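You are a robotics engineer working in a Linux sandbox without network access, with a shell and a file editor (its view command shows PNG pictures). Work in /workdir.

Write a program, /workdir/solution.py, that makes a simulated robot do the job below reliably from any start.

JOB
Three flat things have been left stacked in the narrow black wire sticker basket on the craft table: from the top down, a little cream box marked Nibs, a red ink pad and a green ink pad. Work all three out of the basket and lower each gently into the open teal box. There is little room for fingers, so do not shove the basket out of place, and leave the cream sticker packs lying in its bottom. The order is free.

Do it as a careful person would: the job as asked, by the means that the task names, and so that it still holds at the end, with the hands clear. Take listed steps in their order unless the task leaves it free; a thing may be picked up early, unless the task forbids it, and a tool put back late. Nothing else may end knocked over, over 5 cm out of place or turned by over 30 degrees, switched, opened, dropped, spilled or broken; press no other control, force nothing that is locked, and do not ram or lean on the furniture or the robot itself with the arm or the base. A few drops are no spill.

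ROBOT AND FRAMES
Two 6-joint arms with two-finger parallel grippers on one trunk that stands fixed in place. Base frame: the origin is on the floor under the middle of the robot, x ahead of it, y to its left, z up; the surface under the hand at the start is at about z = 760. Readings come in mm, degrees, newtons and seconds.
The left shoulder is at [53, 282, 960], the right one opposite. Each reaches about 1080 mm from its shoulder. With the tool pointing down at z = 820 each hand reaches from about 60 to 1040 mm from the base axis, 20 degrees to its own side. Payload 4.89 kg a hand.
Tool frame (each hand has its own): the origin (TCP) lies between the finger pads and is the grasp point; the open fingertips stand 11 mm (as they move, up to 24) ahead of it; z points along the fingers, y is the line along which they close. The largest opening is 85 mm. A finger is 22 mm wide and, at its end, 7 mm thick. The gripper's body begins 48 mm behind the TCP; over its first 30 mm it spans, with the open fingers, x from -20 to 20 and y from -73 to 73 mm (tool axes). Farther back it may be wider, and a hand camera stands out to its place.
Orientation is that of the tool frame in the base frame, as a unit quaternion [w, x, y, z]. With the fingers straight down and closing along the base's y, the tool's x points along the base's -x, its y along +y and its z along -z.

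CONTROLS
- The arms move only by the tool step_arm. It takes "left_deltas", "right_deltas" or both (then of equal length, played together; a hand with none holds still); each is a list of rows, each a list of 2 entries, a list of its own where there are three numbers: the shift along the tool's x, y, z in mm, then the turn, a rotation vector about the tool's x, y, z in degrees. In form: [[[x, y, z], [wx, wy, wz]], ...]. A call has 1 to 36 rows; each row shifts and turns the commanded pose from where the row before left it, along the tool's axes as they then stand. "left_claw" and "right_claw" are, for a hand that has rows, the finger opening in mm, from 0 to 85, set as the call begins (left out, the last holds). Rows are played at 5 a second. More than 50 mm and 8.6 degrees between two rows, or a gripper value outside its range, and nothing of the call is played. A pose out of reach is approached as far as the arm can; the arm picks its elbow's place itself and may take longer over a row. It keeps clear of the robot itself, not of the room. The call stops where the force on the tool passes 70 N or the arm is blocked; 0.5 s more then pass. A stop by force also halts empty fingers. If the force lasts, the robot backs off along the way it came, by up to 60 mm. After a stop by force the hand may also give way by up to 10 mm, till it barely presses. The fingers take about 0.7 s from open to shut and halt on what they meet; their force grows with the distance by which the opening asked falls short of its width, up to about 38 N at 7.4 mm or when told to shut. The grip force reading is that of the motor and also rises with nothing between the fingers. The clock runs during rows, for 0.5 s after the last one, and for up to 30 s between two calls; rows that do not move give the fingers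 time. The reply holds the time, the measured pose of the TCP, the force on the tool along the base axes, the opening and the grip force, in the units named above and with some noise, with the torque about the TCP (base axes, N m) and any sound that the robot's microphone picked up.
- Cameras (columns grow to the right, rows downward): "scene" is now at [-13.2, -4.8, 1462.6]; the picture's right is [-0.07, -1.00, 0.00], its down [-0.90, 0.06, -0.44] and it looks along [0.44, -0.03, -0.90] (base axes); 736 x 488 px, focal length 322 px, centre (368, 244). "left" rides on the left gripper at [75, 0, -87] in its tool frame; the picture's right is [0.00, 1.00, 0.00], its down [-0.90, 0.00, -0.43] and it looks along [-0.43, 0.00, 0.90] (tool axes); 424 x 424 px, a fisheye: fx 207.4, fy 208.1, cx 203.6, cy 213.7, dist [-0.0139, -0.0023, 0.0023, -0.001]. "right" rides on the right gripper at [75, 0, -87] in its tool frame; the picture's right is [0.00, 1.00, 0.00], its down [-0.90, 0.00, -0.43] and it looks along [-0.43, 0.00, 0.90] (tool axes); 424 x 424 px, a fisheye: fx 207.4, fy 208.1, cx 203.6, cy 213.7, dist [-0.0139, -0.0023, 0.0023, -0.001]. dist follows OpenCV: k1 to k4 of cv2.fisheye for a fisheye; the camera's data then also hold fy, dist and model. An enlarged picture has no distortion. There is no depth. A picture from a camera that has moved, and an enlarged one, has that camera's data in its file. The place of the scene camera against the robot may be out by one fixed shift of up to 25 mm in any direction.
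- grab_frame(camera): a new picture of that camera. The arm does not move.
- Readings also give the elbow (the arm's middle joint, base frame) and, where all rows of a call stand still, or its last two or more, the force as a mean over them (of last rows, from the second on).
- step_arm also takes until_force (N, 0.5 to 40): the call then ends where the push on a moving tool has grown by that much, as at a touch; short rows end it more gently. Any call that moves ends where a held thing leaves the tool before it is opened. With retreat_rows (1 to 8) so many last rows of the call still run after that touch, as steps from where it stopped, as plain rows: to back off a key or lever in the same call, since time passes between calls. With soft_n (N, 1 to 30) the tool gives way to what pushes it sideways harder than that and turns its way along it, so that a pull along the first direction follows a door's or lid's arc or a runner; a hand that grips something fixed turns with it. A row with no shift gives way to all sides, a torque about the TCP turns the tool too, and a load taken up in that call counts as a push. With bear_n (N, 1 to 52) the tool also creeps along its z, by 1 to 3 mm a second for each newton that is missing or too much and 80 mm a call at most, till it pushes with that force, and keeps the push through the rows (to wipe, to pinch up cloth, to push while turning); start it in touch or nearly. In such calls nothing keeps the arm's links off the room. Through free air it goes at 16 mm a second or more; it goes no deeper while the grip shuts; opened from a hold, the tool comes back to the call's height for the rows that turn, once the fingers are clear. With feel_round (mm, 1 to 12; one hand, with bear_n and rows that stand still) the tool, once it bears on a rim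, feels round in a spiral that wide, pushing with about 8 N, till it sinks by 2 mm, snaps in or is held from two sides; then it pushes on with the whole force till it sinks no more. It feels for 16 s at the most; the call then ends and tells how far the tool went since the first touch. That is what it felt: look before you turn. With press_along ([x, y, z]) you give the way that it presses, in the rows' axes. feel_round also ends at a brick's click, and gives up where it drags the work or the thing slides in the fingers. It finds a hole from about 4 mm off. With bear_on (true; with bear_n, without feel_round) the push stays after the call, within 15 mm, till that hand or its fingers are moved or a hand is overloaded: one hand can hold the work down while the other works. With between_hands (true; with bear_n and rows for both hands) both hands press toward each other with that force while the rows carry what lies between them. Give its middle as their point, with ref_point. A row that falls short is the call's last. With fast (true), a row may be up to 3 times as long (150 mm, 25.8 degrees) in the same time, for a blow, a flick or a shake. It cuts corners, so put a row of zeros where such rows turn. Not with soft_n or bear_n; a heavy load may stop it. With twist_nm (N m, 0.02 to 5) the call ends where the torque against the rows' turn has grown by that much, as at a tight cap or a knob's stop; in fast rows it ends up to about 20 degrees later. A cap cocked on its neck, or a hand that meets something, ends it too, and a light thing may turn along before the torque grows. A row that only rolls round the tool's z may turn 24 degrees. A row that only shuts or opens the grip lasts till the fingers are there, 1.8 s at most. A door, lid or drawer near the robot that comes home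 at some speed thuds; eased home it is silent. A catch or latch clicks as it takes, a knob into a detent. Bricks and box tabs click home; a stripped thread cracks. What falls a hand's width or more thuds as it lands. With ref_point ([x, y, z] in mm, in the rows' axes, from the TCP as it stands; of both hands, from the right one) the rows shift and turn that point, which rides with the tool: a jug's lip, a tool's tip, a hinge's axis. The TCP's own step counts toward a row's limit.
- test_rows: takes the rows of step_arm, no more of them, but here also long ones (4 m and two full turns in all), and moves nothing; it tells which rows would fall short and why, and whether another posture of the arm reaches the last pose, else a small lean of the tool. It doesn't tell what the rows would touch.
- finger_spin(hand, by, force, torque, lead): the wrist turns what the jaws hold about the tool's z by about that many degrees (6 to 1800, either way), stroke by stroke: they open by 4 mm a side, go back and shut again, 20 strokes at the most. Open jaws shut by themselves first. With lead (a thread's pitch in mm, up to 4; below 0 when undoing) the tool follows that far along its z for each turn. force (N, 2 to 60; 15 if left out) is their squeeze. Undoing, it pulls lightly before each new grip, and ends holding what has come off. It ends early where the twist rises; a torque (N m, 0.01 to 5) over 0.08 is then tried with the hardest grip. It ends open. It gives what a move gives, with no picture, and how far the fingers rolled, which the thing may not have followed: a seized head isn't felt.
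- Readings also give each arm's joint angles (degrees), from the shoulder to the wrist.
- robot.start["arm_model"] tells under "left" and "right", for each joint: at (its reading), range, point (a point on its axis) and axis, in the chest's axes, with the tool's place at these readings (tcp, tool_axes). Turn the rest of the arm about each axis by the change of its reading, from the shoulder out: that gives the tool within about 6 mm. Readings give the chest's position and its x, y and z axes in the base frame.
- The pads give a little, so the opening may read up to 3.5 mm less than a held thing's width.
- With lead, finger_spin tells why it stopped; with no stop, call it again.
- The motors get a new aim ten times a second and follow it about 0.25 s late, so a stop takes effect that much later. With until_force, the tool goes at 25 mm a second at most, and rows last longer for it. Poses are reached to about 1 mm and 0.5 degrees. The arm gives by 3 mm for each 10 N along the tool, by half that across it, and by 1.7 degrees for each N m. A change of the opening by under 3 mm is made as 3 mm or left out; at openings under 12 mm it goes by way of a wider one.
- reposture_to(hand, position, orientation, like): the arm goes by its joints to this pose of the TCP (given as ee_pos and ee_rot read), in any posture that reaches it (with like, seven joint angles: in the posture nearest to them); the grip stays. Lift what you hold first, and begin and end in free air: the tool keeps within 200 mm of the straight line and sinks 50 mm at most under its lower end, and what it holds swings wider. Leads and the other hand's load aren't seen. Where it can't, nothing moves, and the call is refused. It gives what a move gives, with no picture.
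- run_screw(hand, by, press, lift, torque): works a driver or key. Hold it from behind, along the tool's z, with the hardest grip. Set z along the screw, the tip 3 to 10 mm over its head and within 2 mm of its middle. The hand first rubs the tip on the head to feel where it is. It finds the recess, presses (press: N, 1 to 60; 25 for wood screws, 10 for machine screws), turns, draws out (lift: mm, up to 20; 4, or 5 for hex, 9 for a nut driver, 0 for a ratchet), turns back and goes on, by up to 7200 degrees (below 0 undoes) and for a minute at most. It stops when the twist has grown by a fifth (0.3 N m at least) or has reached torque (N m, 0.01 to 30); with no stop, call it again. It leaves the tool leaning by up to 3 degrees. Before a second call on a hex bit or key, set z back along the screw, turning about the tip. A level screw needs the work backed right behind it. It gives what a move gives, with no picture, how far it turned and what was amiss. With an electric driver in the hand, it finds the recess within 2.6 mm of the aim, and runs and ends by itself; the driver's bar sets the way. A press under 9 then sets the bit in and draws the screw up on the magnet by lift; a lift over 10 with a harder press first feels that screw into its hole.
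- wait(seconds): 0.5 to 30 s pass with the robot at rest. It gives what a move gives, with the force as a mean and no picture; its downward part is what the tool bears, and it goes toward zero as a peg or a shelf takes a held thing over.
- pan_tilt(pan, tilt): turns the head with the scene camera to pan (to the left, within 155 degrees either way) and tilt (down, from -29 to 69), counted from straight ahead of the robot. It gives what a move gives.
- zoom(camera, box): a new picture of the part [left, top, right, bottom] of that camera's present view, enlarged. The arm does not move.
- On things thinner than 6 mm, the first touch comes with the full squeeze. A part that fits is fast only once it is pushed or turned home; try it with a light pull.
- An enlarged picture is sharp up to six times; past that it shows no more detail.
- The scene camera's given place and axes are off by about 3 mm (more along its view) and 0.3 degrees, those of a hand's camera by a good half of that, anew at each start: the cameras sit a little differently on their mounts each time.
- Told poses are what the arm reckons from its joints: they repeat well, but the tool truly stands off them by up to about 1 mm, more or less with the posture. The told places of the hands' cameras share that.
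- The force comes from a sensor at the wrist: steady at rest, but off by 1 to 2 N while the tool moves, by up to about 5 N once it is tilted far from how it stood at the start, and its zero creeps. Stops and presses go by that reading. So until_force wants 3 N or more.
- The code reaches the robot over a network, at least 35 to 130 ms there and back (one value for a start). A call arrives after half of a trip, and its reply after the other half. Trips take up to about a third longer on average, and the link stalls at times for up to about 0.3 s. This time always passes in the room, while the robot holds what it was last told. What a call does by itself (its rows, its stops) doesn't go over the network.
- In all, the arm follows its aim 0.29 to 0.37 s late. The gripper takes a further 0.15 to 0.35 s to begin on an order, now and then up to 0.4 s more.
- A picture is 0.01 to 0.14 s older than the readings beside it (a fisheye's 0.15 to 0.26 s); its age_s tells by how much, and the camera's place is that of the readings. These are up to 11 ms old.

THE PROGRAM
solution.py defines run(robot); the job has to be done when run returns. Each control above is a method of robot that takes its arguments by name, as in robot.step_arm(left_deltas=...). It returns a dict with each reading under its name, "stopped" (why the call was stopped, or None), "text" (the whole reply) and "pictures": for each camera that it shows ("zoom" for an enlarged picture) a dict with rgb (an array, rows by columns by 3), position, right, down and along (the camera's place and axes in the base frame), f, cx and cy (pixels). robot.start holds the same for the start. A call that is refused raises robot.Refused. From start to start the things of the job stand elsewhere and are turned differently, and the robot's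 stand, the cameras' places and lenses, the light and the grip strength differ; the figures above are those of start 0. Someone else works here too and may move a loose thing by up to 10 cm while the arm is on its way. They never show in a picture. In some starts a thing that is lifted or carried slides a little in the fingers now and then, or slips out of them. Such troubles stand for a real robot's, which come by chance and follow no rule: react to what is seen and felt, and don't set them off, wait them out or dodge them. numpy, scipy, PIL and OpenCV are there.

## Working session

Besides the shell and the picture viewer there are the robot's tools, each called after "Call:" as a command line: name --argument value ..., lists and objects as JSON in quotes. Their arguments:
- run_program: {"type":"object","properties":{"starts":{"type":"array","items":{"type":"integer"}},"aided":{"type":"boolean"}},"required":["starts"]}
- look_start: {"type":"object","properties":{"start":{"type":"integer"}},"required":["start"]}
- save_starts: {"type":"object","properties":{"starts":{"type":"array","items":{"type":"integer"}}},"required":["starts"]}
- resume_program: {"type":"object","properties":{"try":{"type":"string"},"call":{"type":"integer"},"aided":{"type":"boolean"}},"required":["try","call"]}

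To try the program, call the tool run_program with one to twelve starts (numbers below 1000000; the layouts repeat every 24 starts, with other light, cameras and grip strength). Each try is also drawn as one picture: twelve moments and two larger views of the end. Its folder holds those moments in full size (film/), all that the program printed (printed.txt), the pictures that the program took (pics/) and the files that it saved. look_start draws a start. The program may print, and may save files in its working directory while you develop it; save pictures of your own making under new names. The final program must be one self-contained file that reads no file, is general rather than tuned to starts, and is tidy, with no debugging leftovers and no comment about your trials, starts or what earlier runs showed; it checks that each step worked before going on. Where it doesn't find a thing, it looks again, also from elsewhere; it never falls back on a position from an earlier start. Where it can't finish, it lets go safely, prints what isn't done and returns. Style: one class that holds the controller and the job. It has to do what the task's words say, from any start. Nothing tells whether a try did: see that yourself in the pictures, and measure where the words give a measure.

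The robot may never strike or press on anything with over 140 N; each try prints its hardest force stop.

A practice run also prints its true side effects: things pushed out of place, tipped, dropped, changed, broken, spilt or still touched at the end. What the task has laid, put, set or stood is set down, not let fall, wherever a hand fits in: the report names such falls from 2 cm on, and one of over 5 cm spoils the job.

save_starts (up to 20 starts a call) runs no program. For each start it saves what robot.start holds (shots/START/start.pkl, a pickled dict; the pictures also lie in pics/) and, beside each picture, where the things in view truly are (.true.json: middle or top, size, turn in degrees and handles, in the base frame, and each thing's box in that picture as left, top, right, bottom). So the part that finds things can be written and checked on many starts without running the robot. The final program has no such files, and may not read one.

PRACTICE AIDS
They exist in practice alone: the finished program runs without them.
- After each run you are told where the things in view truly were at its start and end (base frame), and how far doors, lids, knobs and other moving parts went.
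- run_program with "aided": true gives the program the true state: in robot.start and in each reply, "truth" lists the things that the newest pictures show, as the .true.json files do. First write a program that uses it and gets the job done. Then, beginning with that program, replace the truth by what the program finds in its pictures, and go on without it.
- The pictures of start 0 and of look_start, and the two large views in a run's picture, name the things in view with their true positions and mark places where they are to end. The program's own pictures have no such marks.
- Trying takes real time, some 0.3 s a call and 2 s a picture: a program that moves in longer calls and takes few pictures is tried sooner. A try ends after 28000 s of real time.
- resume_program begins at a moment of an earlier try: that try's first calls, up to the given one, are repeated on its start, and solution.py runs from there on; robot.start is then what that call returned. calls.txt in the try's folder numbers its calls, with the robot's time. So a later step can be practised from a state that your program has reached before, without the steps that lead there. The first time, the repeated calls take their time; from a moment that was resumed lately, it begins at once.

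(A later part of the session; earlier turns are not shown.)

Call:
run_program --starts '[12,13,14,15,16,17,18,19,20,21,22,23]'

```text
start 12: the program ran to its end; ended at 167 s after 113 calls; force stops 0; side effects: none; picture: runs/045_start12/film.png
truly, at the start (base frame, mm): tin of nibs middle [370.0, 130.0, 830.0], turned 90.0 degrees; open gift box middle [416.0, -89.0, 800.0], turned -87.0 degrees; red ink pad middle [370.0, 130.0, 814.0], turned -180.0 degrees; green ink pad middle [370.0, 130.0, 799.0], turned -180.0 degrees; corner rounder lever middle [404.0, -404.0, 1082.0], turned to -0.0 degrees (shut 0.0, open 82.0); corner rounder ram middle [422.0, -450.0, 987.0], slid to -0.0 (shut 0.0, open 70.0); thick notebook middle [655.0, -35.0, 877.0], turned 100.0 degrees; sage notebook middle [620.0, 129.0, 864.0], turned 128.0 degrees; sage notebook middle [610.0, 121.0, 864.0], turned 128.0 degrees; sage notebook middle [600.0, 114.0, 864.0], turned 128.0 degrees; corner rounder die middle [423.0, -450.0, 872.0], slid to -0.0 (shut 0.0, open 34.0); box of push pins middle [510.0, 160.0, 787.0], turned 95.0 degrees; wire easel middle [610.0, 122.0, 825.0], turned 128.0 degrees; corner rounder middle [419.0, -450.0, 869.0], turned 90.0 degrees; wire basket middle [375.0, 125.0, 795.0], turned 90.0 degrees; sticker pack middle [375.0, 125.0, 785.0], turned 90.0 degrees
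truly, at the end (base frame, mm): tin of nibs middle [418.0, -87.0, 772.0], turned 15.0 degrees; open gift box middle [416.0, -89.0, 800.0], turned -87.0 degrees; red ink pad middle [416.0, -89.0, 787.0], turned 106.0 degrees; green ink pad middle [413.0, -89.0, 802.0], turned 105.0 degrees; wire basket middle [375.0, 128.0, 795.0], turned 90.0 degrees; sage notebook middle [600.0, 114.0, 864.0], turned 128.0 degrees; sticker pack middle [375.0, 130.0, 785.0], turned 90.0 degrees; thick notebook middle [655.0, -35.0, 877.0], turned 100.0 degrees; sage notebook middle [610.0, 121.0, 864.0], turned 128.0 degrees; sticker pack middle [375.0, 130.0, 771.0], turned 87.0 degrees; sage notebook middle [620.0, 129.0, 864.0], turned 128.0 degrees; corner rounder lever middle [404.0, -404.0, 1082.0], turned to -0.0 degrees (shut 0.0, open 82.0); box of push pins middle [510.0, 160.0, 787.0], turned 95.0 degrees; wire easel middle [610.0, 122.0, 825.0], turned 128.0 degrees; corner rounder ram middle [422.0, -450.0, 987.0], slid to -0.0 (shut 0.0, open 70.0); eyelet setter lever middle [395.0, -634.0, 1068.0], turned to -0.0 degrees (shut 0.0, open 82.0)
truly, parts that move: corner rounder lever turns from 0 (shut) to 82 (open) degrees: -0 at the start, -0 to -0 on the way, -0 at the end; corner rounder ram slides from 0 (shut) to 70 (open) mm: -0 at the start, -0 to -0 on the way, -0 at the end; corner rounder die slides from 0 (shut) to 34 (open) mm: -0 at the start, -0 to -0 on the way, -0 at the end; eyelet setter lever turns from 0 (shut) to 82 (open) degrees: -0 at the start, -0 to -0 on the way, -0 at the end; eyelet setter ram slides from 0 (shut) to 70 (open) mm: -0 at the start, -0 to -0 on the way, -0 at the end
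red ink pad: it slipped from the fingers; looking again
All three things lie in the teal box.

start 13: the program ran to its end; ended at 7 s after 4 calls; force stops 0; side effects: none; picture: runs/045_start13/film.png
truly, at the start (base frame, mm): tin of nibs middle [720.0, -30.0, 830.0], turned 180.0 degrees; open gift box middle [956.0, 14.0, 800.0], turned -91.0 degrees; red ink pad middle [720.0, -30.0, 814.0], turned -90.0 degrees; green ink pad middle [720.0, -30.0, 799.0], turned -90.0 degrees; sage notebook middle [721.0, 220.0, 864.0], turned -142.0 degrees; sage notebook middle [729.0, 210.0, 864.0], turned -142.0 degrees; sage notebook middle [736.0, 200.0, 864.0], turned -142.0 degrees; wire easel middle [728.0, 210.0, 825.0], turned -142.0 degrees; box of push pins middle [690.0, 110.0, 787.0], turned -175.0 degrees; thick notebook middle [885.0, 255.0, 877.0], turned -170.0 degrees; wire basket middle [725.0, -25.0, 795.0], turned 180.0 degrees; sticker pack middle [725.0, -25.0, 785.0], turned -180.0 degrees; sticker pack middle [725.0, -25.0, 771.0], turned 178.0 degrees
truly, at the end (base frame, mm): tin of nibs middle [720.0, -30.0, 830.0], turned 180.0 degrees; open gift box middle [956.0, 14.0, 800.0], turned -91.0 degrees; red ink pad middle [720.0, -30.0, 814.0], turned -90.0 degrees; green ink pad middle [720.0, -30.0, 799.0], turned -90.0 degrees; sage notebook middle [736.0, 200.0, 864.0], turned -142.0 degrees; sage notebook middle [729.0, 210.0, 864.0], turned -142.0 degrees; thick notebook middle [885.0, 255.0, 877.0], turned -170.0 degrees; sage notebook middle [721.0, 220.0, 864.0], turned -142.0 degrees; box of push pins middle [690.0, 110.0, 787.0], turned -175.0 degrees; wire basket middle [725.0, -25.0, 795.0],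 turned 180.0 degrees; sticker pack middle [725.0, -25.0, 785.0], turned -180.0 degrees; wire easel middle [728.0, 210.0, 825.0], turned -142.0 degrees; sticker pack middle [725.0, -25.0, 771.0], turned 178.0 degrees; corner rounder lever middle [1254.0, 4.0, 1082.0], turned to -0.0 degrees (shut 0.0, open 82.0)
truly, parts that move: corner rounder lever turns from 0 (shut) to 82 (open) degrees: -0 at the start, -0 to -0 on the way, -0 at the end
Stopping: the hand does not get to where it should go
Not in the teal box: Nibs box, red ink pad, green ink pad

start 14: the program ran to its end; ended at 138 s after 92 calls; force stops 0; side effects: none; picture: runs/045_start14/film.png
truly, at the start (base frame, mm): tin of nibs middle [320.0, 130.0, 830.0], turned 90.0 degrees; open gift box middle [380.0, -161.0, 800.0], turned 150.0 degrees; red ink pad middle [320.0, 130.0, 814.0], turned -180.0 degrees; green ink pad middle [320.0, 130.0, 799.0], turned -180.0 degrees; corner rounder lever middle [354.0, -404.0, 1082.0], turned to -0.0 degrees (shut 0.0, open 82.0); corner rounder ram middle [372.0, -450.0, 987.0], slid to -0.0 (shut 0.0, open 70.0); sage notebook middle [570.0, 129.0, 864.0], turned 128.0 degrees; sage notebook middle [560.0, 121.0, 864.0], turned 128.0 degrees; sage notebook middle [550.0, 114.0, 864.0], turned 128.0 degrees; thick notebook middle [605.0, -35.0, 877.0], turned 100.0 degrees; corner rounder die middle [372.0, -450.0, 872.0], slid to -0.0 (shut 0.0, open 34.0); box of push pins middle [460.0, 160.0, 787.0], turned 95.0 degrees; wire easel middle [561.0, 122.0, 825.0], turned 128.0 degrees; corner rounder middle [369.0, -450.0, 869.0], turned 90.0 degrees; wire basket middle [325.0, 125.0, 795.0], turned 90.0 degrees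; sticker pack middle [325.0, 125.0, 785.0], turned 90.0 degrees
truly, at the end (base frame, mm): tin of nibs middle [379.0, -164.0, 772.0], turned 15.0 degrees; open gift box middle [380.0, -161.0, 800.0], turned 150.0 degrees; red ink pad middle [379.0, -163.0, 787.0], turned 105.0 degrees; green ink pad middle [378.0, -163.0, 802.0], turned 105.0 degrees; thick notebook middle [605.0, -35.0, 877.0], turned 100.0 degrees; sage notebook middle [550.0, 114.0, 864.0], turned 128.0 degrees; corner rounder lever middle [354.0, -404.0, 1082.0], turned to -0.0 degrees (shut 0.0, open 82.0); sage notebook middle [560.0, 121.0, 864.0], turned 128.0 degrees; wire basket middle [325.0, 126.0, 795.0], turned 90.0 degrees; sticker pack middle [325.0, 127.0, 785.0], turned 90.0 degrees; sage notebook middle [570.0, 129.0, 864.0], turned 128.0 degrees; sticker pack middle [325.0, 127.0, 771.0], turned 88.0 degrees; box of push pins middle [460.0, 160.0, 787.0], turned 95.0 degrees; corner rounder ram middle [372.0, -450.0, 987.0], slid to -0.0 (shut 0.0, open 70.0); wire easel middle [561.0, 122.0, 825.0], turned 128.0 degrees; corner rounder die middle [372.0, -450.0, 872.0], slid to -0.0 (shut 0.0, open 34.0)
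truly, parts that move: corner rounder lever turns from 0 (shut) to 82 (open) degrees: -0 at the start, -0 to -0 on the way, -0 at the end; corner rounder ram slides from 0 (shut) to 70 (open) mm: -0 at the start, -0 to -0 on the way, -0 at the end; corner rounder die slides from 0 (shut) to 34 (open) mm: -0 at the start, -0 to -0 on the way, -0 at the end; eyelet setter lever turns from 0 (shut) to 82 (open) degrees: -0 at the start, -0 to -0 on the way, -0 at the end
All three things lie in the teal box.

start 15: the program ran to its end; ended at 170 s after 111 calls; force stops 0; side effects: none; picture: runs/045_start15/film.png
truly, at the start (base frame, mm): tin of nibs middle [320.0, 130.0, 830.0], turned 90.0 degrees; open gift box middle [409.0, -136.0, 800.0], turned -133.0 degrees; red ink pad middle [320.0, 130.0, 814.0], turned -180.0 degrees; green ink pad middle [320.0, 130.0, 799.0], turned -180.0 degrees; sage notebook middle [570.0, 129.0, 864.0], turned 128.0 degrees; sage notebook middle [560.0, 121.0, 864.0], turned 128.0 degrees; sage notebook middle [550.0, 114.0, 864.0], turned 128.0 degrees; thick notebook middle [605.0, -35.0, 877.0], turned 100.0 degrees; corner rounder lever middle [354.0, -404.0, 1082.0], turned to -0.0 degrees (shut 0.0, open 82.0); box of push pins middle [460.0, 160.0, 787.0], turned 95.0 degrees; wire easel middle [561.0, 122.0, 825.0], turned 128.0 degrees; corner rounder ram middle [372.0, -450.0, 987.0], slid to -0.0 (shut 0.0, open 70.0); memo pad middle [700.0, -390.0, 764.0], turned 86.0 degrees; corner rounder die middle [372.0, -450.0, 872.0], slid to -0.0 (shut 0.0, open 34.0); wire basket middle [325.0, 125.0, 795.0], turned 90.0 degrees; sticker pack middle [325.0, 125.0, 785.0], turned 90.0 degrees
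truly, at the end (base frame, mm): tin of nibs middle [408.0, -141.0, 772.0], turned 16.0 degrees; open gift box middle [409.0, -136.0, 800.0], turned -133.0 degrees; red ink pad middle [408.0, -137.0, 787.0], turned 105.0 degrees; green ink pad middle [408.0, -138.0, 802.0], turned 105.0 degrees; thick notebook middle [605.0, -35.0, 877.0], turned 100.0 degrees; sage notebook middle [550.0, 114.0, 864.0], turned 128.0 degrees; sage notebook middle [560.0, 121.0, 864.0], turned 128.0 degrees; sage notebook middle [570.0, 129.0, 864.0], turned 128.0 degrees; wire basket middle [325.0, 125.0, 795.0], turned 90.0 degrees; sticker pack middle [326.0, 126.0, 785.0], turned 90.0 degrees; sticker pack middle [325.0, 126.0, 771.0], turned 88.0 degrees; box of push pins middle [460.0, 160.0, 787.0], turned 95.0 degrees; wire easel middle [561.0, 122.0, 825.0], turned 128.0 degrees; corner rounder lever middle [354.0, -404.0, 1082.0], turned to -0.0 degrees (shut 0.0, open 82.0); corner rounder ram middle [372.0, -450.0, 987.0], slid to -0.0 (shut 0.0, open 70.0); eyelet setter lever middle [344.0, -634.0, 1068.0], turned to -0.0 degrees (shut 0.0, open 82.0)
truly, parts that move: corner rounder lever turns from 0 (shut) to 82 (open) degrees: -0 at the start, -0 to -0 on the way, -0 at the end; corner rounder ram slides from 0 (shut) to 70 (open) mm: -0 at the start, -0 to -0 on the way, -0 at the end; corner rounder die slides from 0 (shut) to 34 (open) mm: -0 at the start, -0 to -0 on the way, -0 at the end; eyelet setter lever turns from 0 (shut) to 82 (open) degrees: -0 at the start, -0 to -0 on the way, -0 at the end
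red ink pad: it slipped from the fingers; looking again
All three things lie in the teal box.

start 16: the program ran to its end; ended at 139 s after 95 calls; force stops 0; side effects: none; picture: runs/045_start16/film.png
truly, at the start (base frame, mm): tin of nibs middle [370.0, 130.0, 830.0], turned 90.0 degrees; open gift box middle [496.0, -219.0, 800.0], turned -19.0 degrees; red ink pad middle [370.0, 130.0, 814.0], turned -180.0 degrees; green ink pad middle [370.0, 130.0, 799.0], turned -180.0 degrees; corner rounder lever middle [404.0, -404.0, 1082.0], turned to -0.0 degrees (shut 0.0, open 82.0); sage notebook middle [600.0, 114.0, 864.0], turned 128.0 degrees; sage notebook middle [610.0, 121.0, 864.0], turned 128.0 degrees; sage notebook middle [620.0, 129.0, 864.0], turned 128.0 degrees; corner rounder ram middle [422.0, -450.0, 987.0], slid to -0.0 (shut 0.0, open 70.0); box of push pins middle [510.0, 160.0, 787.0], turned 95.0 degrees; wire easel middle [611.0, 122.0, 825.0], turned 128.0 degrees; wire basket middle [375.0, 125.0, 795.0], turned 90.0 degrees; sticker pack middle [375.0, 125.0, 785.0], turned 90.0 degrees; thick notebook middle [655.0, -35.0, 877.0], turned 100.0 degrees; sticker pack middle [375.0, 125.0, 771.0], turned 88.0 degrees; corner rounder die middle [422.0, -450.0, 872.0], slid to -0.0 (shut 0.0, open 34.0)
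truly, at the end (base frame, mm): tin of nibs middle [495.0, -223.0, 772.0], turned 15.0 degrees; open gift box middle [496.0, -219.0, 800.0], turned -19.0 degrees; red ink pad middle [495.0, -221.0, 787.0], turned 105.0 degrees; green ink pad middle [494.0, -221.0, 802.0], turned 105.0 degrees; thick notebook middle [655.0, -35.0, 877.0], turned 100.0 degrees; corner rounder lever middle [404.0, -404.0, 1082.0], turned to -0.0 degrees (shut 0.0, open 82.0); corner rounder ram middle [422.0, -450.0, 987.0], slid to -0.0 (shut 0.0, open 70.0); sage notebook middle [600.0, 114.0, 864.0], turned 128.0 degrees; sage notebook middle [610.0, 121.0, 864.0], turned 128.0 degrees; corner rounder die middle [422.0, -450.0, 872.0], slid to -0.0 (shut 0.0, open 34.0); sage notebook middle [620.0, 129.0, 864.0], turned 128.0 degrees; eyelet setter lever middle [394.0, -634.0, 1068.0], turned to -0.0 degrees (shut 0.0, open 82.0); corner rounder middle [419.0, -450.0, 869.0], turned 90.0 degrees; wire easel middle [611.0, 122.0, 825.0], turned 128.0 degrees; wire basket middle [375.0, 126.0, 795.0], turned 90.0 degrees; sticker pack middle [375.0, 127.0, 785.0], turned 90.0 degrees
truly, parts that move: corner rounder lever turns from 0 (shut) to 82 (open) degrees: -0 at the start, -0 to -0 on the way, -0 at the end; corner rounder ram slides from 0 (shut) to 70 (open) mm: -0 at the start, -0 to -0 on the way, -0 at the end; corner rounder die slides from 0 (shut) to 34 (open) mm: -0 at the start, -0 to -0 on the way, -0 at the end; eyelet setter lever turns from 0 (shut) to 82 (open) degrees: -0 at the start, -0 to -0 on the way, -0 at the end
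All three things lie in the teal box.

start 17: the program ran to its end; ended at 138 s after 94 calls; force stops 0; side effects: none; picture: runs/045_start17/film.png
truly, at the start (base frame, mm): tin of nibs middle [320.0, 130.0, 830.0], turned 90.0 degrees; open gift box middle [432.0, -190.0, 800.0], turned -118.0 degrees; red ink pad middle [320.0, 130.0, 814.0], turned -180.0 degrees; green ink pad middle [320.0, 130.0, 799.0], turned -180.0 degrees; corner rounder lever middle [354.0, -404.0, 1082.0], turned to -0.0 degrees (shut 0.0, open 82.0); corner rounder ram middle [372.0, -450.0, 987.0], slid to -0.0 (shut 0.0, open 70.0); sage notebook middle [570.0, 129.0, 864.0], turned 128.0 degrees; sage notebook middle [560.0, 121.0, 864.0], turned 128.0 degrees; sage notebook middle [550.0, 114.0, 864.0], turned 128.0 degrees; thick notebook middle [605.0, -35.0, 877.0], turned 100.0 degrees; corner rounder die middle [372.0, -450.0, 872.0], slid to -0.0 (shut 0.0, open 34.0); wire easel middle [561.0, 122.0, 825.0], turned 128.0 degrees; box of push pins middle [460.0, 160.0, 787.0], turned 95.0 degrees; corner rounder middle [369.0, -450.0, 869.0], turned 90.0 degrees; memo pad middle [700.0, -390.0, 764.0], turned 86.0 degrees; eyelet setter lever middle [344.0, -634.0, 1068.0], turned to -0.0 degrees (shut 0.0, open 82.0)
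truly, at the end (base frame, mm): tin of nibs middle [433.0, -192.0, 772.0], turned 15.0 degrees; open gift box middle [432.0, -190.0, 800.0], turned -118.0 degrees; red ink pad middle [432.0, -191.0, 787.0], turned 106.0 degrees; green ink pad middle [429.0, -191.0, 802.0], turned 105.0 degrees; thick notebook middle [605.0, -35.0, 877.0], turned 100.0 degrees; corner rounder lever middle [354.0, -404.0, 1082.0], turned to -0.0 degrees (shut 0.0, open 82.0); sage notebook middle [550.0, 114.0, 864.0], turned 128.0 degrees; sage notebook middle [560.0, 121.0, 864.0], turned 128.0 degrees; sage notebook middle [570.0, 129.0, 864.0], turned 128.0 degrees; corner rounder ram middle [372.0, -450.0, 987.0], slid to -0.0 (shut 0.0, open 70.0); wire basket middle [325.0, 126.0, 795.0], turned 90.0 degrees; sticker pack middle [325.0, 127.0, 785.0], turned 90.0 degrees; corner rounder die middle [372.0, -450.0, 872.0], slid to -0.0 (shut 0.0, open 34.0); wire easel middle [561.0, 122.0, 825.0], turned 128.0 degrees; sticker pack middle [325.0, 127.0, 771.0], turned 88.0 degrees; box of push pins middle [460.0, 160.0, 787.0], turned 95.0 degrees
truly, parts that move: corner rounder lever turns from 0 (shut) to 82 (open) degrees: -0 at the start, -0 to -0 on the way, -0 at the end; corner rounder ram slides from 0 (shut) to 70 (open) mm: -0 at the start, -0 to -0 on the way, -0 at the end; corner rounder die slides from 0 (shut) to 34 (open) mm: -0 at the start, -0 to -0 on the way, -0 at the end; eyelet setter lever turns from 0 (shut) to 82 (open) degrees: -0 at the start, -0 to -0 on the way, -0 at the end
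All three things lie in the teal box.

start 18: the program ran to its end; ended at 146 s after 94 calls; force stops 0; side effects: none; picture: runs/045_start18/film.png
truly, at the start (base frame, mm): tin of nibs middle [320.0, 130.0, 830.0], turned 90.0 degrees; open gift box middle [418.0, -142.0, 800.0], turned 85.0 degrees; red ink pad middle [320.0, 130.0, 814.0], turned -180.0 degrees; green ink pad middle [320.0, 130.0, 799.0], turned -180.0 degrees; corner rounder lever middle [354.0, -404.0, 1082.0], turned to -0.0 degrees (shut 0.0, open 82.0); thick notebook middle [605.0, -35.0, 877.0], turned 100.0 degrees; corner rounder ram middle [372.0, -450.0, 987.0], slid to -0.0 (shut 0.0, open 70.0); sage notebook middle [570.0, 129.0, 864.0], turned 128.0 degrees; sage notebook middle [560.0, 121.0, 864.0], turned 128.0 degrees; sage notebook middle [550.0, 114.0, 864.0], turned 128.0 degrees; corner rounder die middle [372.0, -450.0, 872.0], slid to -0.0 (shut 0.0, open 34.0); box of push pins middle [460.0, 160.0, 787.0], turned 95.0 degrees; corner rounder middle [369.0, -450.0, 869.0], turned 90.0 degrees; wire easel middle [561.0, 122.0, 825.0], turned 128.0 degrees; memo pad middle [700.0, -390.0, 764.0], turned 86.0 degrees; wire basket middle [325.0, 125.0, 795.0], turned 90.0 degrees
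truly, at the end (base frame, mm): open gift box middle [418.0, -142.0, 800.0], turned 85.0 degrees; red ink pad middle [416.0, -145.0, 787.0], turned 105.0 degrees; green ink pad middle [417.0, -143.0, 802.0], turned 105.0 degrees; thick notebook middle [605.0, -35.0, 877.0], turned 100.0 degrees; sage notebook middle [550.0, 114.0, 864.0], turned 128.0 degrees; sage notebook middle [560.0, 121.0, 864.0], turned 128.0 degrees; sage notebook middle [570.0, 129.0, 864.0], turned 128.0 degrees; wire basket middle [325.0, 126.0, 795.0], turned 90.0 degrees; sticker pack middle [325.0, 126.0, 785.0], turned 90.0 degrees; sticker pack middle [325.0, 126.0, 771.0], turned 87.0 degrees; box of push pins middle [460.0, 160.0, 787.0], turned 95.0 degrees; wire easel middle [561.0, 122.0, 825.0], turned 128.0 degrees; corner rounder lever middle [354.0, -404.0, 1082.0], turned to -0.0 degrees (shut 0.0, open 82.0); corner rounder ram middle [372.0, -450.0, 987.0], slid to -0.0 (shut 0.0, open 70.0); eyelet setter lever middle [344.0, -634.0, 1068.0], turned to -0.0 degrees (shut 0.0, open 82.0); corner rounder die middle [372.0, -450.0, 872.0], slid to -0.0 (shut 0.0, open 34.0)
truly, parts that move: corner rounder lever turns from 0 (shut) to 82 (open) degrees: -0 at the start, -0 to -0 on the way, -0 at the end; corner rounder ram slides from 0 (shut) to 70 (open) mm: -0 at the start, -0 to -0 on the way, -0 at the end; corner rounder die slides from 0 (shut) to 34 (open) mm: -0 at the start, -0 to -0 on the way, -0 at the end; eyelet setter lever turns from 0 (shut) to 82 (open) degrees: -0 at the start, -0 to -0 on the way, -0 at the end
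All three things lie in the teal box.

start 19: the program ran to its end; ended at 140 s after 95 calls; force stops 0; side effects: none; picture: runs/045_start19/film.png
truly, at the start (base frame, mm): tin of nibs middle [320.0, 130.0, 830.0], turned 90.0 degrees; open gift box middle [384.0, -248.0, 800.0], turned -82.0 degrees; red ink pad middle [320.0, 130.0, 814.0], turned -180.0 degrees; green ink pad middle [320.0, 130.0, 799.0], turned -180.0 degrees; corner rounder lever middle [354.0, -404.0, 1082.0], turned to -0.0 degrees (shut 0.0, open 82.0); sage notebook middle [570.0, 129.0, 864.0], turned 128.0 degrees; sage notebook middle [560.0, 121.0, 864.0], turned 128.0 degrees; sage notebook middle [550.0, 114.0, 864.0], turned 128.0 degrees; corner rounder ram middle [372.0, -450.0, 987.0], slid to -0.0 (shut 0.0, open 70.0); thick notebook middle [605.0, -35.0, 877.0], turned 100.0 degrees; wire easel middle [561.0, 122.0, 825.0], turned 128.0 degrees; box of push pins middle [460.0, 160.0, 787.0], turned 95.0 degrees; corner rounder die middle [372.0, -450.0, 872.0], slid to -0.0 (shut 0.0, open 34.0); corner rounder middle [369.0, -450.0, 869.0], turned 90.0 degrees; wire basket middle [325.0, 125.0, 795.0], turned 90.0 degrees; sticker pack middle [325.0, 125.0, 785.0], turned 90.0 degrees
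truly, at the end (base frame, mm): tin of nibs middle [387.0, -245.0, 772.0], turned 15.0 degrees; open gift box middle [384.0, -248.0, 800.0], turned -83.0 degrees; red ink pad middle [384.0, -247.0, 787.0], turned 105.0 degrees; green ink pad middle [383.0, -246.0, 802.0], turned 105.0 degrees; corner rounder lever middle [354.0, -404.0, 1082.0], turned to -0.0 degrees (shut 0.0, open 82.0); corner rounder ram middle [372.0, -450.0, 987.0], slid to -0.0 (shut 0.0, open 70.0); thick notebook middle [605.0, -35.0, 877.0], turned 100.0 degrees; corner rounder die middle [372.0, -450.0, 872.0], slid to -0.0 (shut 0.0, open 34.0); corner rounder middle [369.0, -450.0, 869.0], turned 90.0 degrees; sage notebook middle [550.0, 114.0, 864.0], turned 128.0 degrees; sage notebook middle [560.0, 121.0, 864.0], turned 128.0 degrees; wire basket middle [325.0, 129.0, 795.0], turned 90.0 degrees; sticker pack middle [326.0, 131.0, 785.0], turned 90.0 degrees; sage notebook middle [570.0, 129.0, 864.0], turned 128.0 degrees; sticker pack middle [326.0, 131.0, 771.0], turned 87.0 degrees; eyelet setter lever middle [344.0, -634.0, 1068.0], turned to -0.0 degrees (shut 0.0, open 82.0)
truly, parts that move: corner rounder lever turns from 0 (shut) to 82 (open) degrees: -0 at the start, -0 to -0 on the way, -0 at the end; corner rounder ram slides from 0 (shut) to 70 (open) mm: -0 at the start, -0 to -0 on the way, -0 at the end; corner rounder die slides from 0 (shut) to 34 (open) mm: -0 at the start, -0 to -0 on the way, -0 at the end; eyelet setter lever turns from 0 (shut) to 82 (open) degrees: -0 at the start, -0 to -0 on the way, -0 at the end; eyelet setter ram slides from 0 (shut) to 70 (open) mm: -0 at the start, -0 to -0 on the way, -0 at the end; eyelet setter die slides from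 0 (shut) to 34 (open) mm: -0 at the start, -0 to -0 on the way, -0 at the end
All three things lie in the teal box.

start 20: the program ran to its end; ended at 7 s after 4 calls; force stops 0; side effects: none; picture: runs/045_start20/film.png
truly, at the start (base frame, mm): tin of nibs middle [417.0, 106.0, 830.0], turned 135.0 degrees; open gift box middle [709.0, -93.0, 800.0], turned -158.0 degrees; red ink pad middle [417.0, 106.0, 814.0], turned -135.0 degrees; green ink pad middle [417.0, 106.0, 799.0], turned -135.0 degrees; sage notebook middle [592.0, 257.0, 864.0], turned 173.0 degrees; sage notebook middle [593.0, 270.0, 864.0], turned 173.0 degrees; sage notebook middle [595.0, 282.0, 864.0], turned 173.0 degrees; corner rounder lever middle [819.0, -247.0, 1082.0], turned to -0.0 degrees (shut 0.0, open 82.0); thick notebook middle [735.0, 191.0, 877.0], turned 145.0 degrees; box of push pins middle [495.0, 226.0, 787.0], turned 140.0 degrees; wire easel middle [593.0, 270.0, 825.0], turned 173.0 degrees; wire basket middle [424.0, 106.0, 795.0], turned 135.0 degrees; sticker pack middle [424.0, 106.0, 785.0], turned 135.0 degrees; sticker pack middle [424.0, 106.0, 771.0], turned 133.0 degrees; corner rounder die middle [865.0, -267.0, 872.0], slid to -0.0 (shut 0.0, open 34.0); corner rounder middle [862.0, -269.0, 869.0], turned 135.0 degrees
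truly, at the end (base frame, mm): tin of nibs middle [417.0, 106.0, 830.0], turned 135.0 degrees; open gift box middle [709.0, -93.0, 800.0], turned -158.0 degrees; red ink pad middle [417.0, 106.0, 814.0], turned -135.0 degrees; green ink pad middle [417.0, 106.0, 799.0], turned -135.0 degrees; corner rounder lever middle [819.0, -247.0, 1082.0], turned to -0.0 degrees (shut 0.0, open 82.0); corner rounder ram middle [864.0, -267.0, 987.0], slid to -0.0 (shut 0.0, open 70.0); corner rounder die middle [865.0, -267.0, 872.0], slid to -0.0 (shut 0.0, open 34.0); thick notebook middle [735.0, 191.0, 877.0], turned 145.0 degrees; corner rounder middle [862.0, -269.0, 869.0], turned 135.0 degrees; eyelet setter lever middle [975.0, -417.0, 1068.0], turned to -0.0 degrees (shut 0.0, open 82.0); sage notebook middle [592.0, 257.0, 864.0], turned 173.0 degrees; sage notebook middle [593.0, 270.0, 864.0], turned 173.0 degrees
truly, parts that move: corner rounder lever turns from 0 (shut) to 82 (open) degrees: -0 at the start, -0 to -0 on the way, -0 at the end; corner rounder die slides from 0 (shut) to 34 (open) mm: -0 at the start, -0 to -0 on the way, -0 at the end; eyelet setter lever turns from 0 (shut) to 82 (open) degrees: -0 at the start, -0 to -0 on the way, -0 at the end; corner rounder ram slides from 0 (shut) to 70 (open) mm: -0 at the start, -0 to -0 on the way, -0 at the end
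Stopping: the hand does not get to where it should go
Not in the teal box: Nibs box, red ink pad, green ink pad

start 21: the program ran to its end; ended at 189 s after 128 calls; force stops 0; side effects: none; picture: runs/045_start21/film.png
truly, at the start (base frame, mm): tin of nibs middle [417.0, 106.0, 830.0], turned 135.0 degrees; open gift box middle [678.0, -74.0, 800.0], turned 6.0 degrees; red ink pad middle [417.0, 106.0, 814.0], turned -135.0 degrees; green ink pad middle [417.0, 106.0, 799.0], turned -135.0 degrees; corner rounder lever middle [819.0, -247.0, 1082.0], turned to -0.0 degrees (shut 0.0, open 82.0); sage notebook middle [595.0, 282.0, 864.0], turned 173.0 degrees; sage notebook middle [593.0, 270.0, 864.0], turned 173.0 degrees; corner rounder ram middle [864.0, -267.0, 987.0], slid to -0.0 (shut 0.0, open 70.0); sage notebook middle [592.0, 257.0, 864.0], turned 173.0 degrees; corner rounder die middle [865.0, -267.0, 872.0], slid to -0.0 (shut 0.0, open 34.0); thick notebook middle [735.0, 191.0, 877.0], turned 145.0 degrees; corner rounder middle [862.0, -269.0, 869.0], turned 135.0 degrees; wire easel middle [593.0, 270.0, 825.0], turned 173.0 degrees; box of push pins middle [495.0, 226.0, 787.0], turned 140.0 degrees; eyelet setter lever middle [975.0, -417.0, 1068.0], turned to -0.0 degrees (shut 0.0, open 82.0); wire basket middle [424.0, 106.0, 795.0], turned 135.0 degrees
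truly, at the end (base frame, mm): open gift box middle [678.0, -74.0, 800.0], turned 6.0 degrees; red ink pad middle [676.0, -74.0, 787.0], turned 150.0 degrees; green ink pad middle [676.0, -74.0, 802.0], turned 150.0 degrees; thick notebook middle [735.0, 191.0, 877.0], turned 145.0 degrees; corner rounder lever middle [819.0, -247.0, 1082.0], turned to -0.0 degrees (shut 0.0, open 82.0); sage notebook middle [592.0, 257.0, 864.0], turned 173.0 degrees; corner rounder ram middle [864.0, -267.0, 987.0], slid to -0.0 (shut 0.0, open 70.0); sage notebook middle [593.0, 270.0, 864.0], turned 173.0 degrees; sage notebook middle [595.0, 282.0, 864.0], turned 173.0 degrees; corner rounder die middle [865.0, -267.0, 872.0], slid to -0.0 (shut 0.0, open 34.0); wire basket middle [421.0, 109.0, 795.0], turned 135.0 degrees; sticker pack middle [420.0, 109.0, 785.0], turned 137.0 degrees; sticker pack middle [420.0, 109.0, 771.0], turned 134.0 degrees; wire easel middle [593.0, 270.0, 825.0], turned 173.0 degrees; box of push pins middle [495.0, 226.0, 787.0], turned 140.0 degrees; eyelet setter lever middle [975.0, -417.0, 1068.0], turned to -0.0 degrees (shut 0.0, open 82.0)
truly, parts that move: corner rounder lever turns from 0 (shut) to 82 (open) degrees: -0 at the start, -0 to -0 on the way, -0 at the end; corner rounder ram slides from 0 (shut) to 70 (open) mm: -0 at the start, -0 to -0 on the way, -0 at the end; corner rounder die slides from 0 (shut) to 34 (open) mm: -0 at the start, -0 to -0 on the way, -0 at the end; eyelet setter lever turns from 0 (shut) to 82 (open) degrees: -0 at the start, -0 to -0 on the way, -0 at the end
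red ink pad: it slipped from the fingers; looking again
green ink pad: it slipped from the fingers; looking again
All three things lie in the teal box.

start 22: the program ran to its end; ended at 139 s after 95 calls; force stops 0; side effects: none; picture: runs/045_start22/film.png
truly, at the start (base frame, mm): tin of nibs middle [320.0, 130.0, 830.0], turned 90.0 degrees; open gift box middle [372.0, -84.0, 800.0], turned 11.0 degrees; red ink pad middle [320.0, 130.0, 814.0], turned -180.0 degrees; green ink pad middle [320.0, 130.0, 799.0], turned -180.0 degrees; thick notebook middle [605.0, -35.0, 877.0], turned 100.0 degrees; sage notebook middle [570.0, 129.0, 864.0], turned 128.0 degrees; sage notebook middle [560.0, 121.0, 864.0], turned 128.0 degrees; sage notebook middle [550.0, 114.0, 864.0], turned 128.0 degrees; box of push pins middle [460.0, 160.0, 787.0], turned 95.0 degrees; corner rounder lever middle [354.0, -404.0, 1082.0], turned to -0.0 degrees (shut 0.0, open 82.0); wire easel middle [561.0, 122.0, 825.0], turned 128.0 degrees; wire basket middle [325.0, 125.0, 795.0], turned 90.0 degrees; sticker pack middle [325.0, 125.0, 785.0], turned 90.0 degrees; corner rounder ram middle [372.0, -450.0, 987.0], slid to -0.0 (shut 0.0, open 70.0); sticker pack middle [325.0, 125.0, 771.0], turned 88.0 degrees
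truly, at the end (base frame, mm): tin of nibs middle [374.0, -84.0, 772.0], turned 15.0 degrees; open gift box middle [372.0, -84.0, 800.0], turned 11.0 degrees; red ink pad middle [373.0, -85.0, 787.0], turned 106.0 degrees; green ink pad middle [371.0, -84.0, 802.0], turned 105.0 degrees; sage notebook middle [550.0, 114.0, 864.0], turned 128.0 degrees; thick notebook middle [605.0, -35.0, 877.0], turned 100.0 degrees; wire basket middle [325.0, 127.0, 795.0], turned 90.0 degrees; sticker pack middle [325.0, 129.0, 785.0], turned 90.0 degrees; sage notebook middle [560.0, 121.0, 864.0], turned 128.0 degrees; sticker pack middle [325.0, 129.0, 771.0], turned 87.0 degrees; sage notebook middle [570.0, 129.0, 864.0], turned 128.0 degrees; box of push pins middle [460.0, 160.0, 787.0], turned 95.0 degrees; wire easel middle [561.0, 122.0, 825.0], turned 128.0 degrees; corner rounder lever middle [354.0, -404.0, 1082.0], turned to -0.0 degrees (shut 0.0, open 82.0); corner rounder ram middle [372.0, -450.0, 987.0], slid to -0.0 (shut 0.0, open 70.0); eyelet setter lever middle [344.0, -634.0, 1068.0], turned to -0.0 degrees (shut 0.0, open 82.0)
truly, parts that move: corner rounder lever turns from 0 (shut) to 82 (open) degrees: -0 at the start, -0 to -0 on the way, -0 at the end; corner rounder ram slides from 0 (shut) to 70 (open) mm: -0 at the start, -0 to -0 on the way, -0 at the end; eyelet setter lever turns from 0 (shut) to 82 (open) degrees: -0 at the start, -0 to -0 on the way, -0 at the end; corner rounder die slides from 0 (shut) to 34 (open) mm: -0 at the start, -0 to -0 on the way, -0 at the end
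All three things lie in the teal box.

start 23: the program ran to its end; ended at 134 s after 92 calls; force stops 0; side effects: none; picture: runs/045_start23/film.png
truly, at the start (base frame, mm): tin of nibs middle [320.0, 130.0, 830.0], turned 90.0 degrees; open gift box middle [445.0, -120.0, 800.0], turned -62.0 degrees; red ink pad middle [320.0, 130.0, 814.0], turned -180.0 degrees; green ink pad middle [320.0, 130.0, 799.0], turned -180.0 degrees; thick notebook middle [605.0, -35.0, 877.0], turned 100.0 degrees; sage notebook middle [570.0, 129.0, 864.0], turned 128.0 degrees; sage notebook middle [560.0, 121.0, 864.0], turned 128.0 degrees; sage notebook middle [550.0, 114.0, 864.0], turned 128.0 degrees; corner rounder lever middle [354.0, -404.0, 1082.0], turned to -0.0 degrees (shut 0.0, open 82.0); box of push pins middle [460.0, 160.0, 787.0], turned 95.0 degrees; wire easel middle [561.0, 122.0, 825.0], turned 128.0 degrees; corner rounder ram middle [372.0, -450.0, 987.0], slid to -0.0 (shut 0.0, open 70.0); wire basket middle [325.0, 125.0, 795.0], turned 90.0 degrees; sticker pack middle [325.0, 125.0, 785.0], turned 90.0 degrees; sticker pack middle [325.0, 125.0, 771.0], turned 88.0 degrees; corner rounder die middle [372.0, -450.0, 872.0], slid to -0.0 (shut 0.0, open 34.0)
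truly, at the end (base frame, mm): tin of nibs middle [442.0, -123.0, 772.0], turned 30.0 degrees; open gift box middle [445.0, -120.0, 800.0], turned -62.0 degrees; red ink pad middle [444.0, -122.0, 787.0], turned 120.0 degrees; green ink pad middle [444.0, -123.0, 802.0], turned 120.0 degrees; thick notebook middle [605.0, -35.0, 877.0], turned 100.0 degrees; sage notebook middle [550.0, 114.0, 864.0], turned 128.0 degrees; sage notebook middle [560.0, 121.0, 864.0], turned 128.0 degrees; sage notebook middle [570.0, 129.0, 864.0], turned 128.0 degrees; box of push pins middle [460.0, 160.0, 787.0], turned 95.0 degrees; wire basket middle [325.0, 125.0, 795.0], turned 90.0 degrees; sticker pack middle [326.0, 126.0, 785.0], turned 90.0 degrees; wire easel middle [561.0, 122.0, 825.0], turned 128.0 degrees; sticker pack middle [326.0, 126.0, 771.0], turned 88.0 degrees; corner rounder lever middle [354.0, -404.0, 1082.0], turned to -0.0 degrees (shut 0.0, open 82.0); corner rounder ram middle [372.0, -450.0, 987.0], slid to -0.0 (shut 0.0, open 70.0); eyelet setter lever middle [344.0, -634.0, 1068.0], turned to -0.0 degrees (shut 0.0, open 82.0)
truly, parts that move: corner rounder lever turns from 0 (shut) to 82 (open) degrees: -0 at the start, -0 to -0 on the way, -0 at the end; corner rounder ram slides from 0 (shut) to 70 (open) mm: -0 at the start, -0 to -0 on the way, -0 at the end; corner rounder die slides from 0 (shut) to 34 (open) mm: -0 at the start, -0 to -0 on the way, -0 at the end; eyelet setter lever turns from 0 (shut) to 82 (open) degrees: -0 at the start, -0 to -0 on the way, -0 at the end
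All three things lie in the teal box.
```

View /workdir/runs/045_start13/film.png

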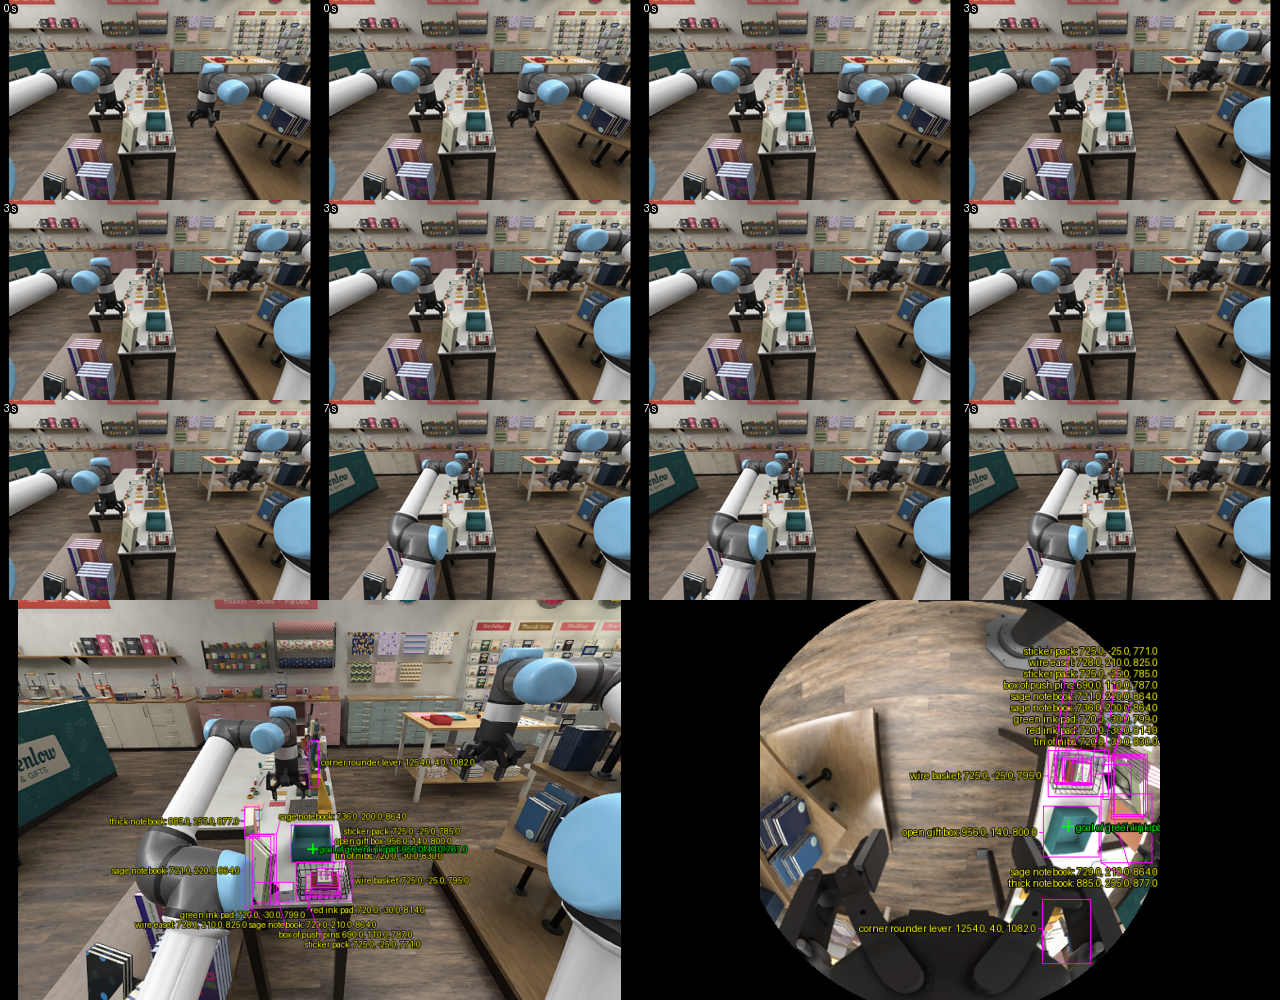

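View /workdir/runs/045_start20/film.png

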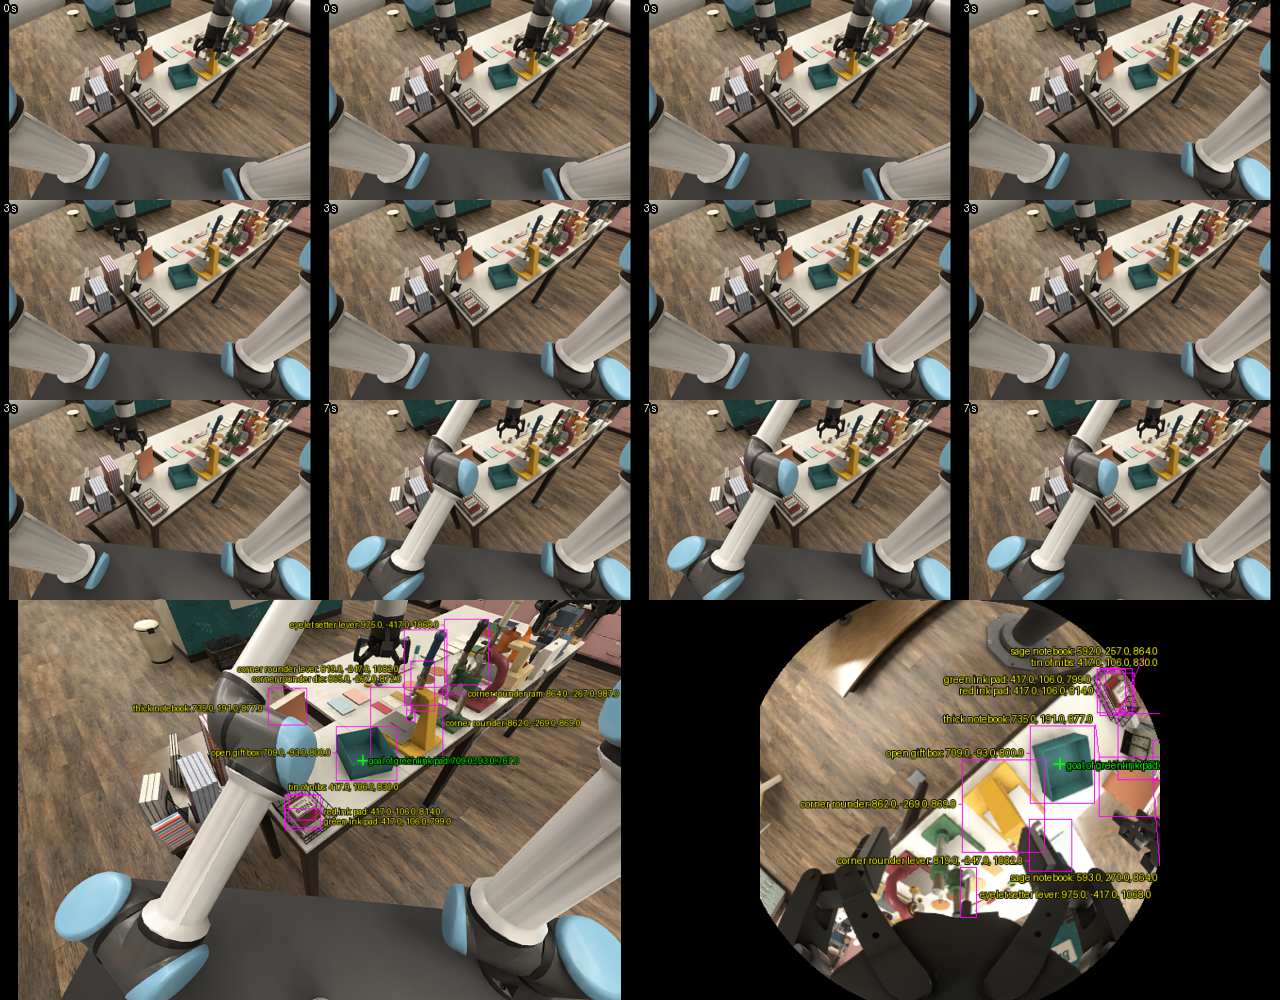

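Call:
save_starts --starts '[12,13,14,15,16,17,18,19,20,21,22,23,37,44,45,61,68,69]'

```text
shots/12: start.pkl, pics/000_scene.true.json, pics/000_right.true.json, pics/000_left.true.json
shots/13: start.pkl, pics/000_scene.true.json, pics/000_right.true.json, pics/000_left.true.json
shots/14: start.pkl, pics/000_scene.true.json, pics/000_right.true.json, pics/000_left.true.json
shots/15: start.pkl, pics/000_scene.true.json, pics/000_right.true.json, pics/000_left.true.json
shots/16: start.pkl, pics/000_scene.true.json, pics/000_right.true.json, pics/000_left.true.json
shots/17: start.pkl, pics/000_scene.true.json, pics/000_right.true.json, pics/000_left.true.json
shots/18: start.pkl, pics/000_scene.true.json, pics/000_right.true.json, pics/000_left.true.json
shots/19: start.pkl, pics/000_scene.true.json, pics/000_right.true.json, pics/000_left.true.json
shots/20: start.pkl, pics/000_scene.true.json, pics/000_right.true.json, pics/000_left.true.json
shots/21: start.pkl, pics/000_scene.true.json, pics/000_right.true.json, pics/000_left.true.json
shots/22: start.pkl, pics/000_scene.true.json, pics/000_right.true.json, pics/000_left.true.json
shots/23: start.pkl, pics/000_scene.true.json, pics/000_right.true.json, pics/000_left.true.json
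shots/37: start.pkl, pics/000_scene.true.json, pics/000_right.true.json, pics/000_left.true.json
shots/44: start.pkl, pics/000_scene.true.json, pics/000_right.true.json, pics/000_left.true.json
shots/45: start.pkl, pics/000_scene.true.json, pics/000_right.true.json, pics/000_left.true.json
shots/61: start.pkl, pics/000_scene.true.json, pics/000_right.true.json, pics/000_left.true.json
shots/68: start.pkl, pics/000_scene.true.json, pics/000_right.true.json, pics/000_left.true.json
shots/69: start.pkl, pics/000_scene.true.json, pics/000_right.true.json, pics/000_left.true.json
```

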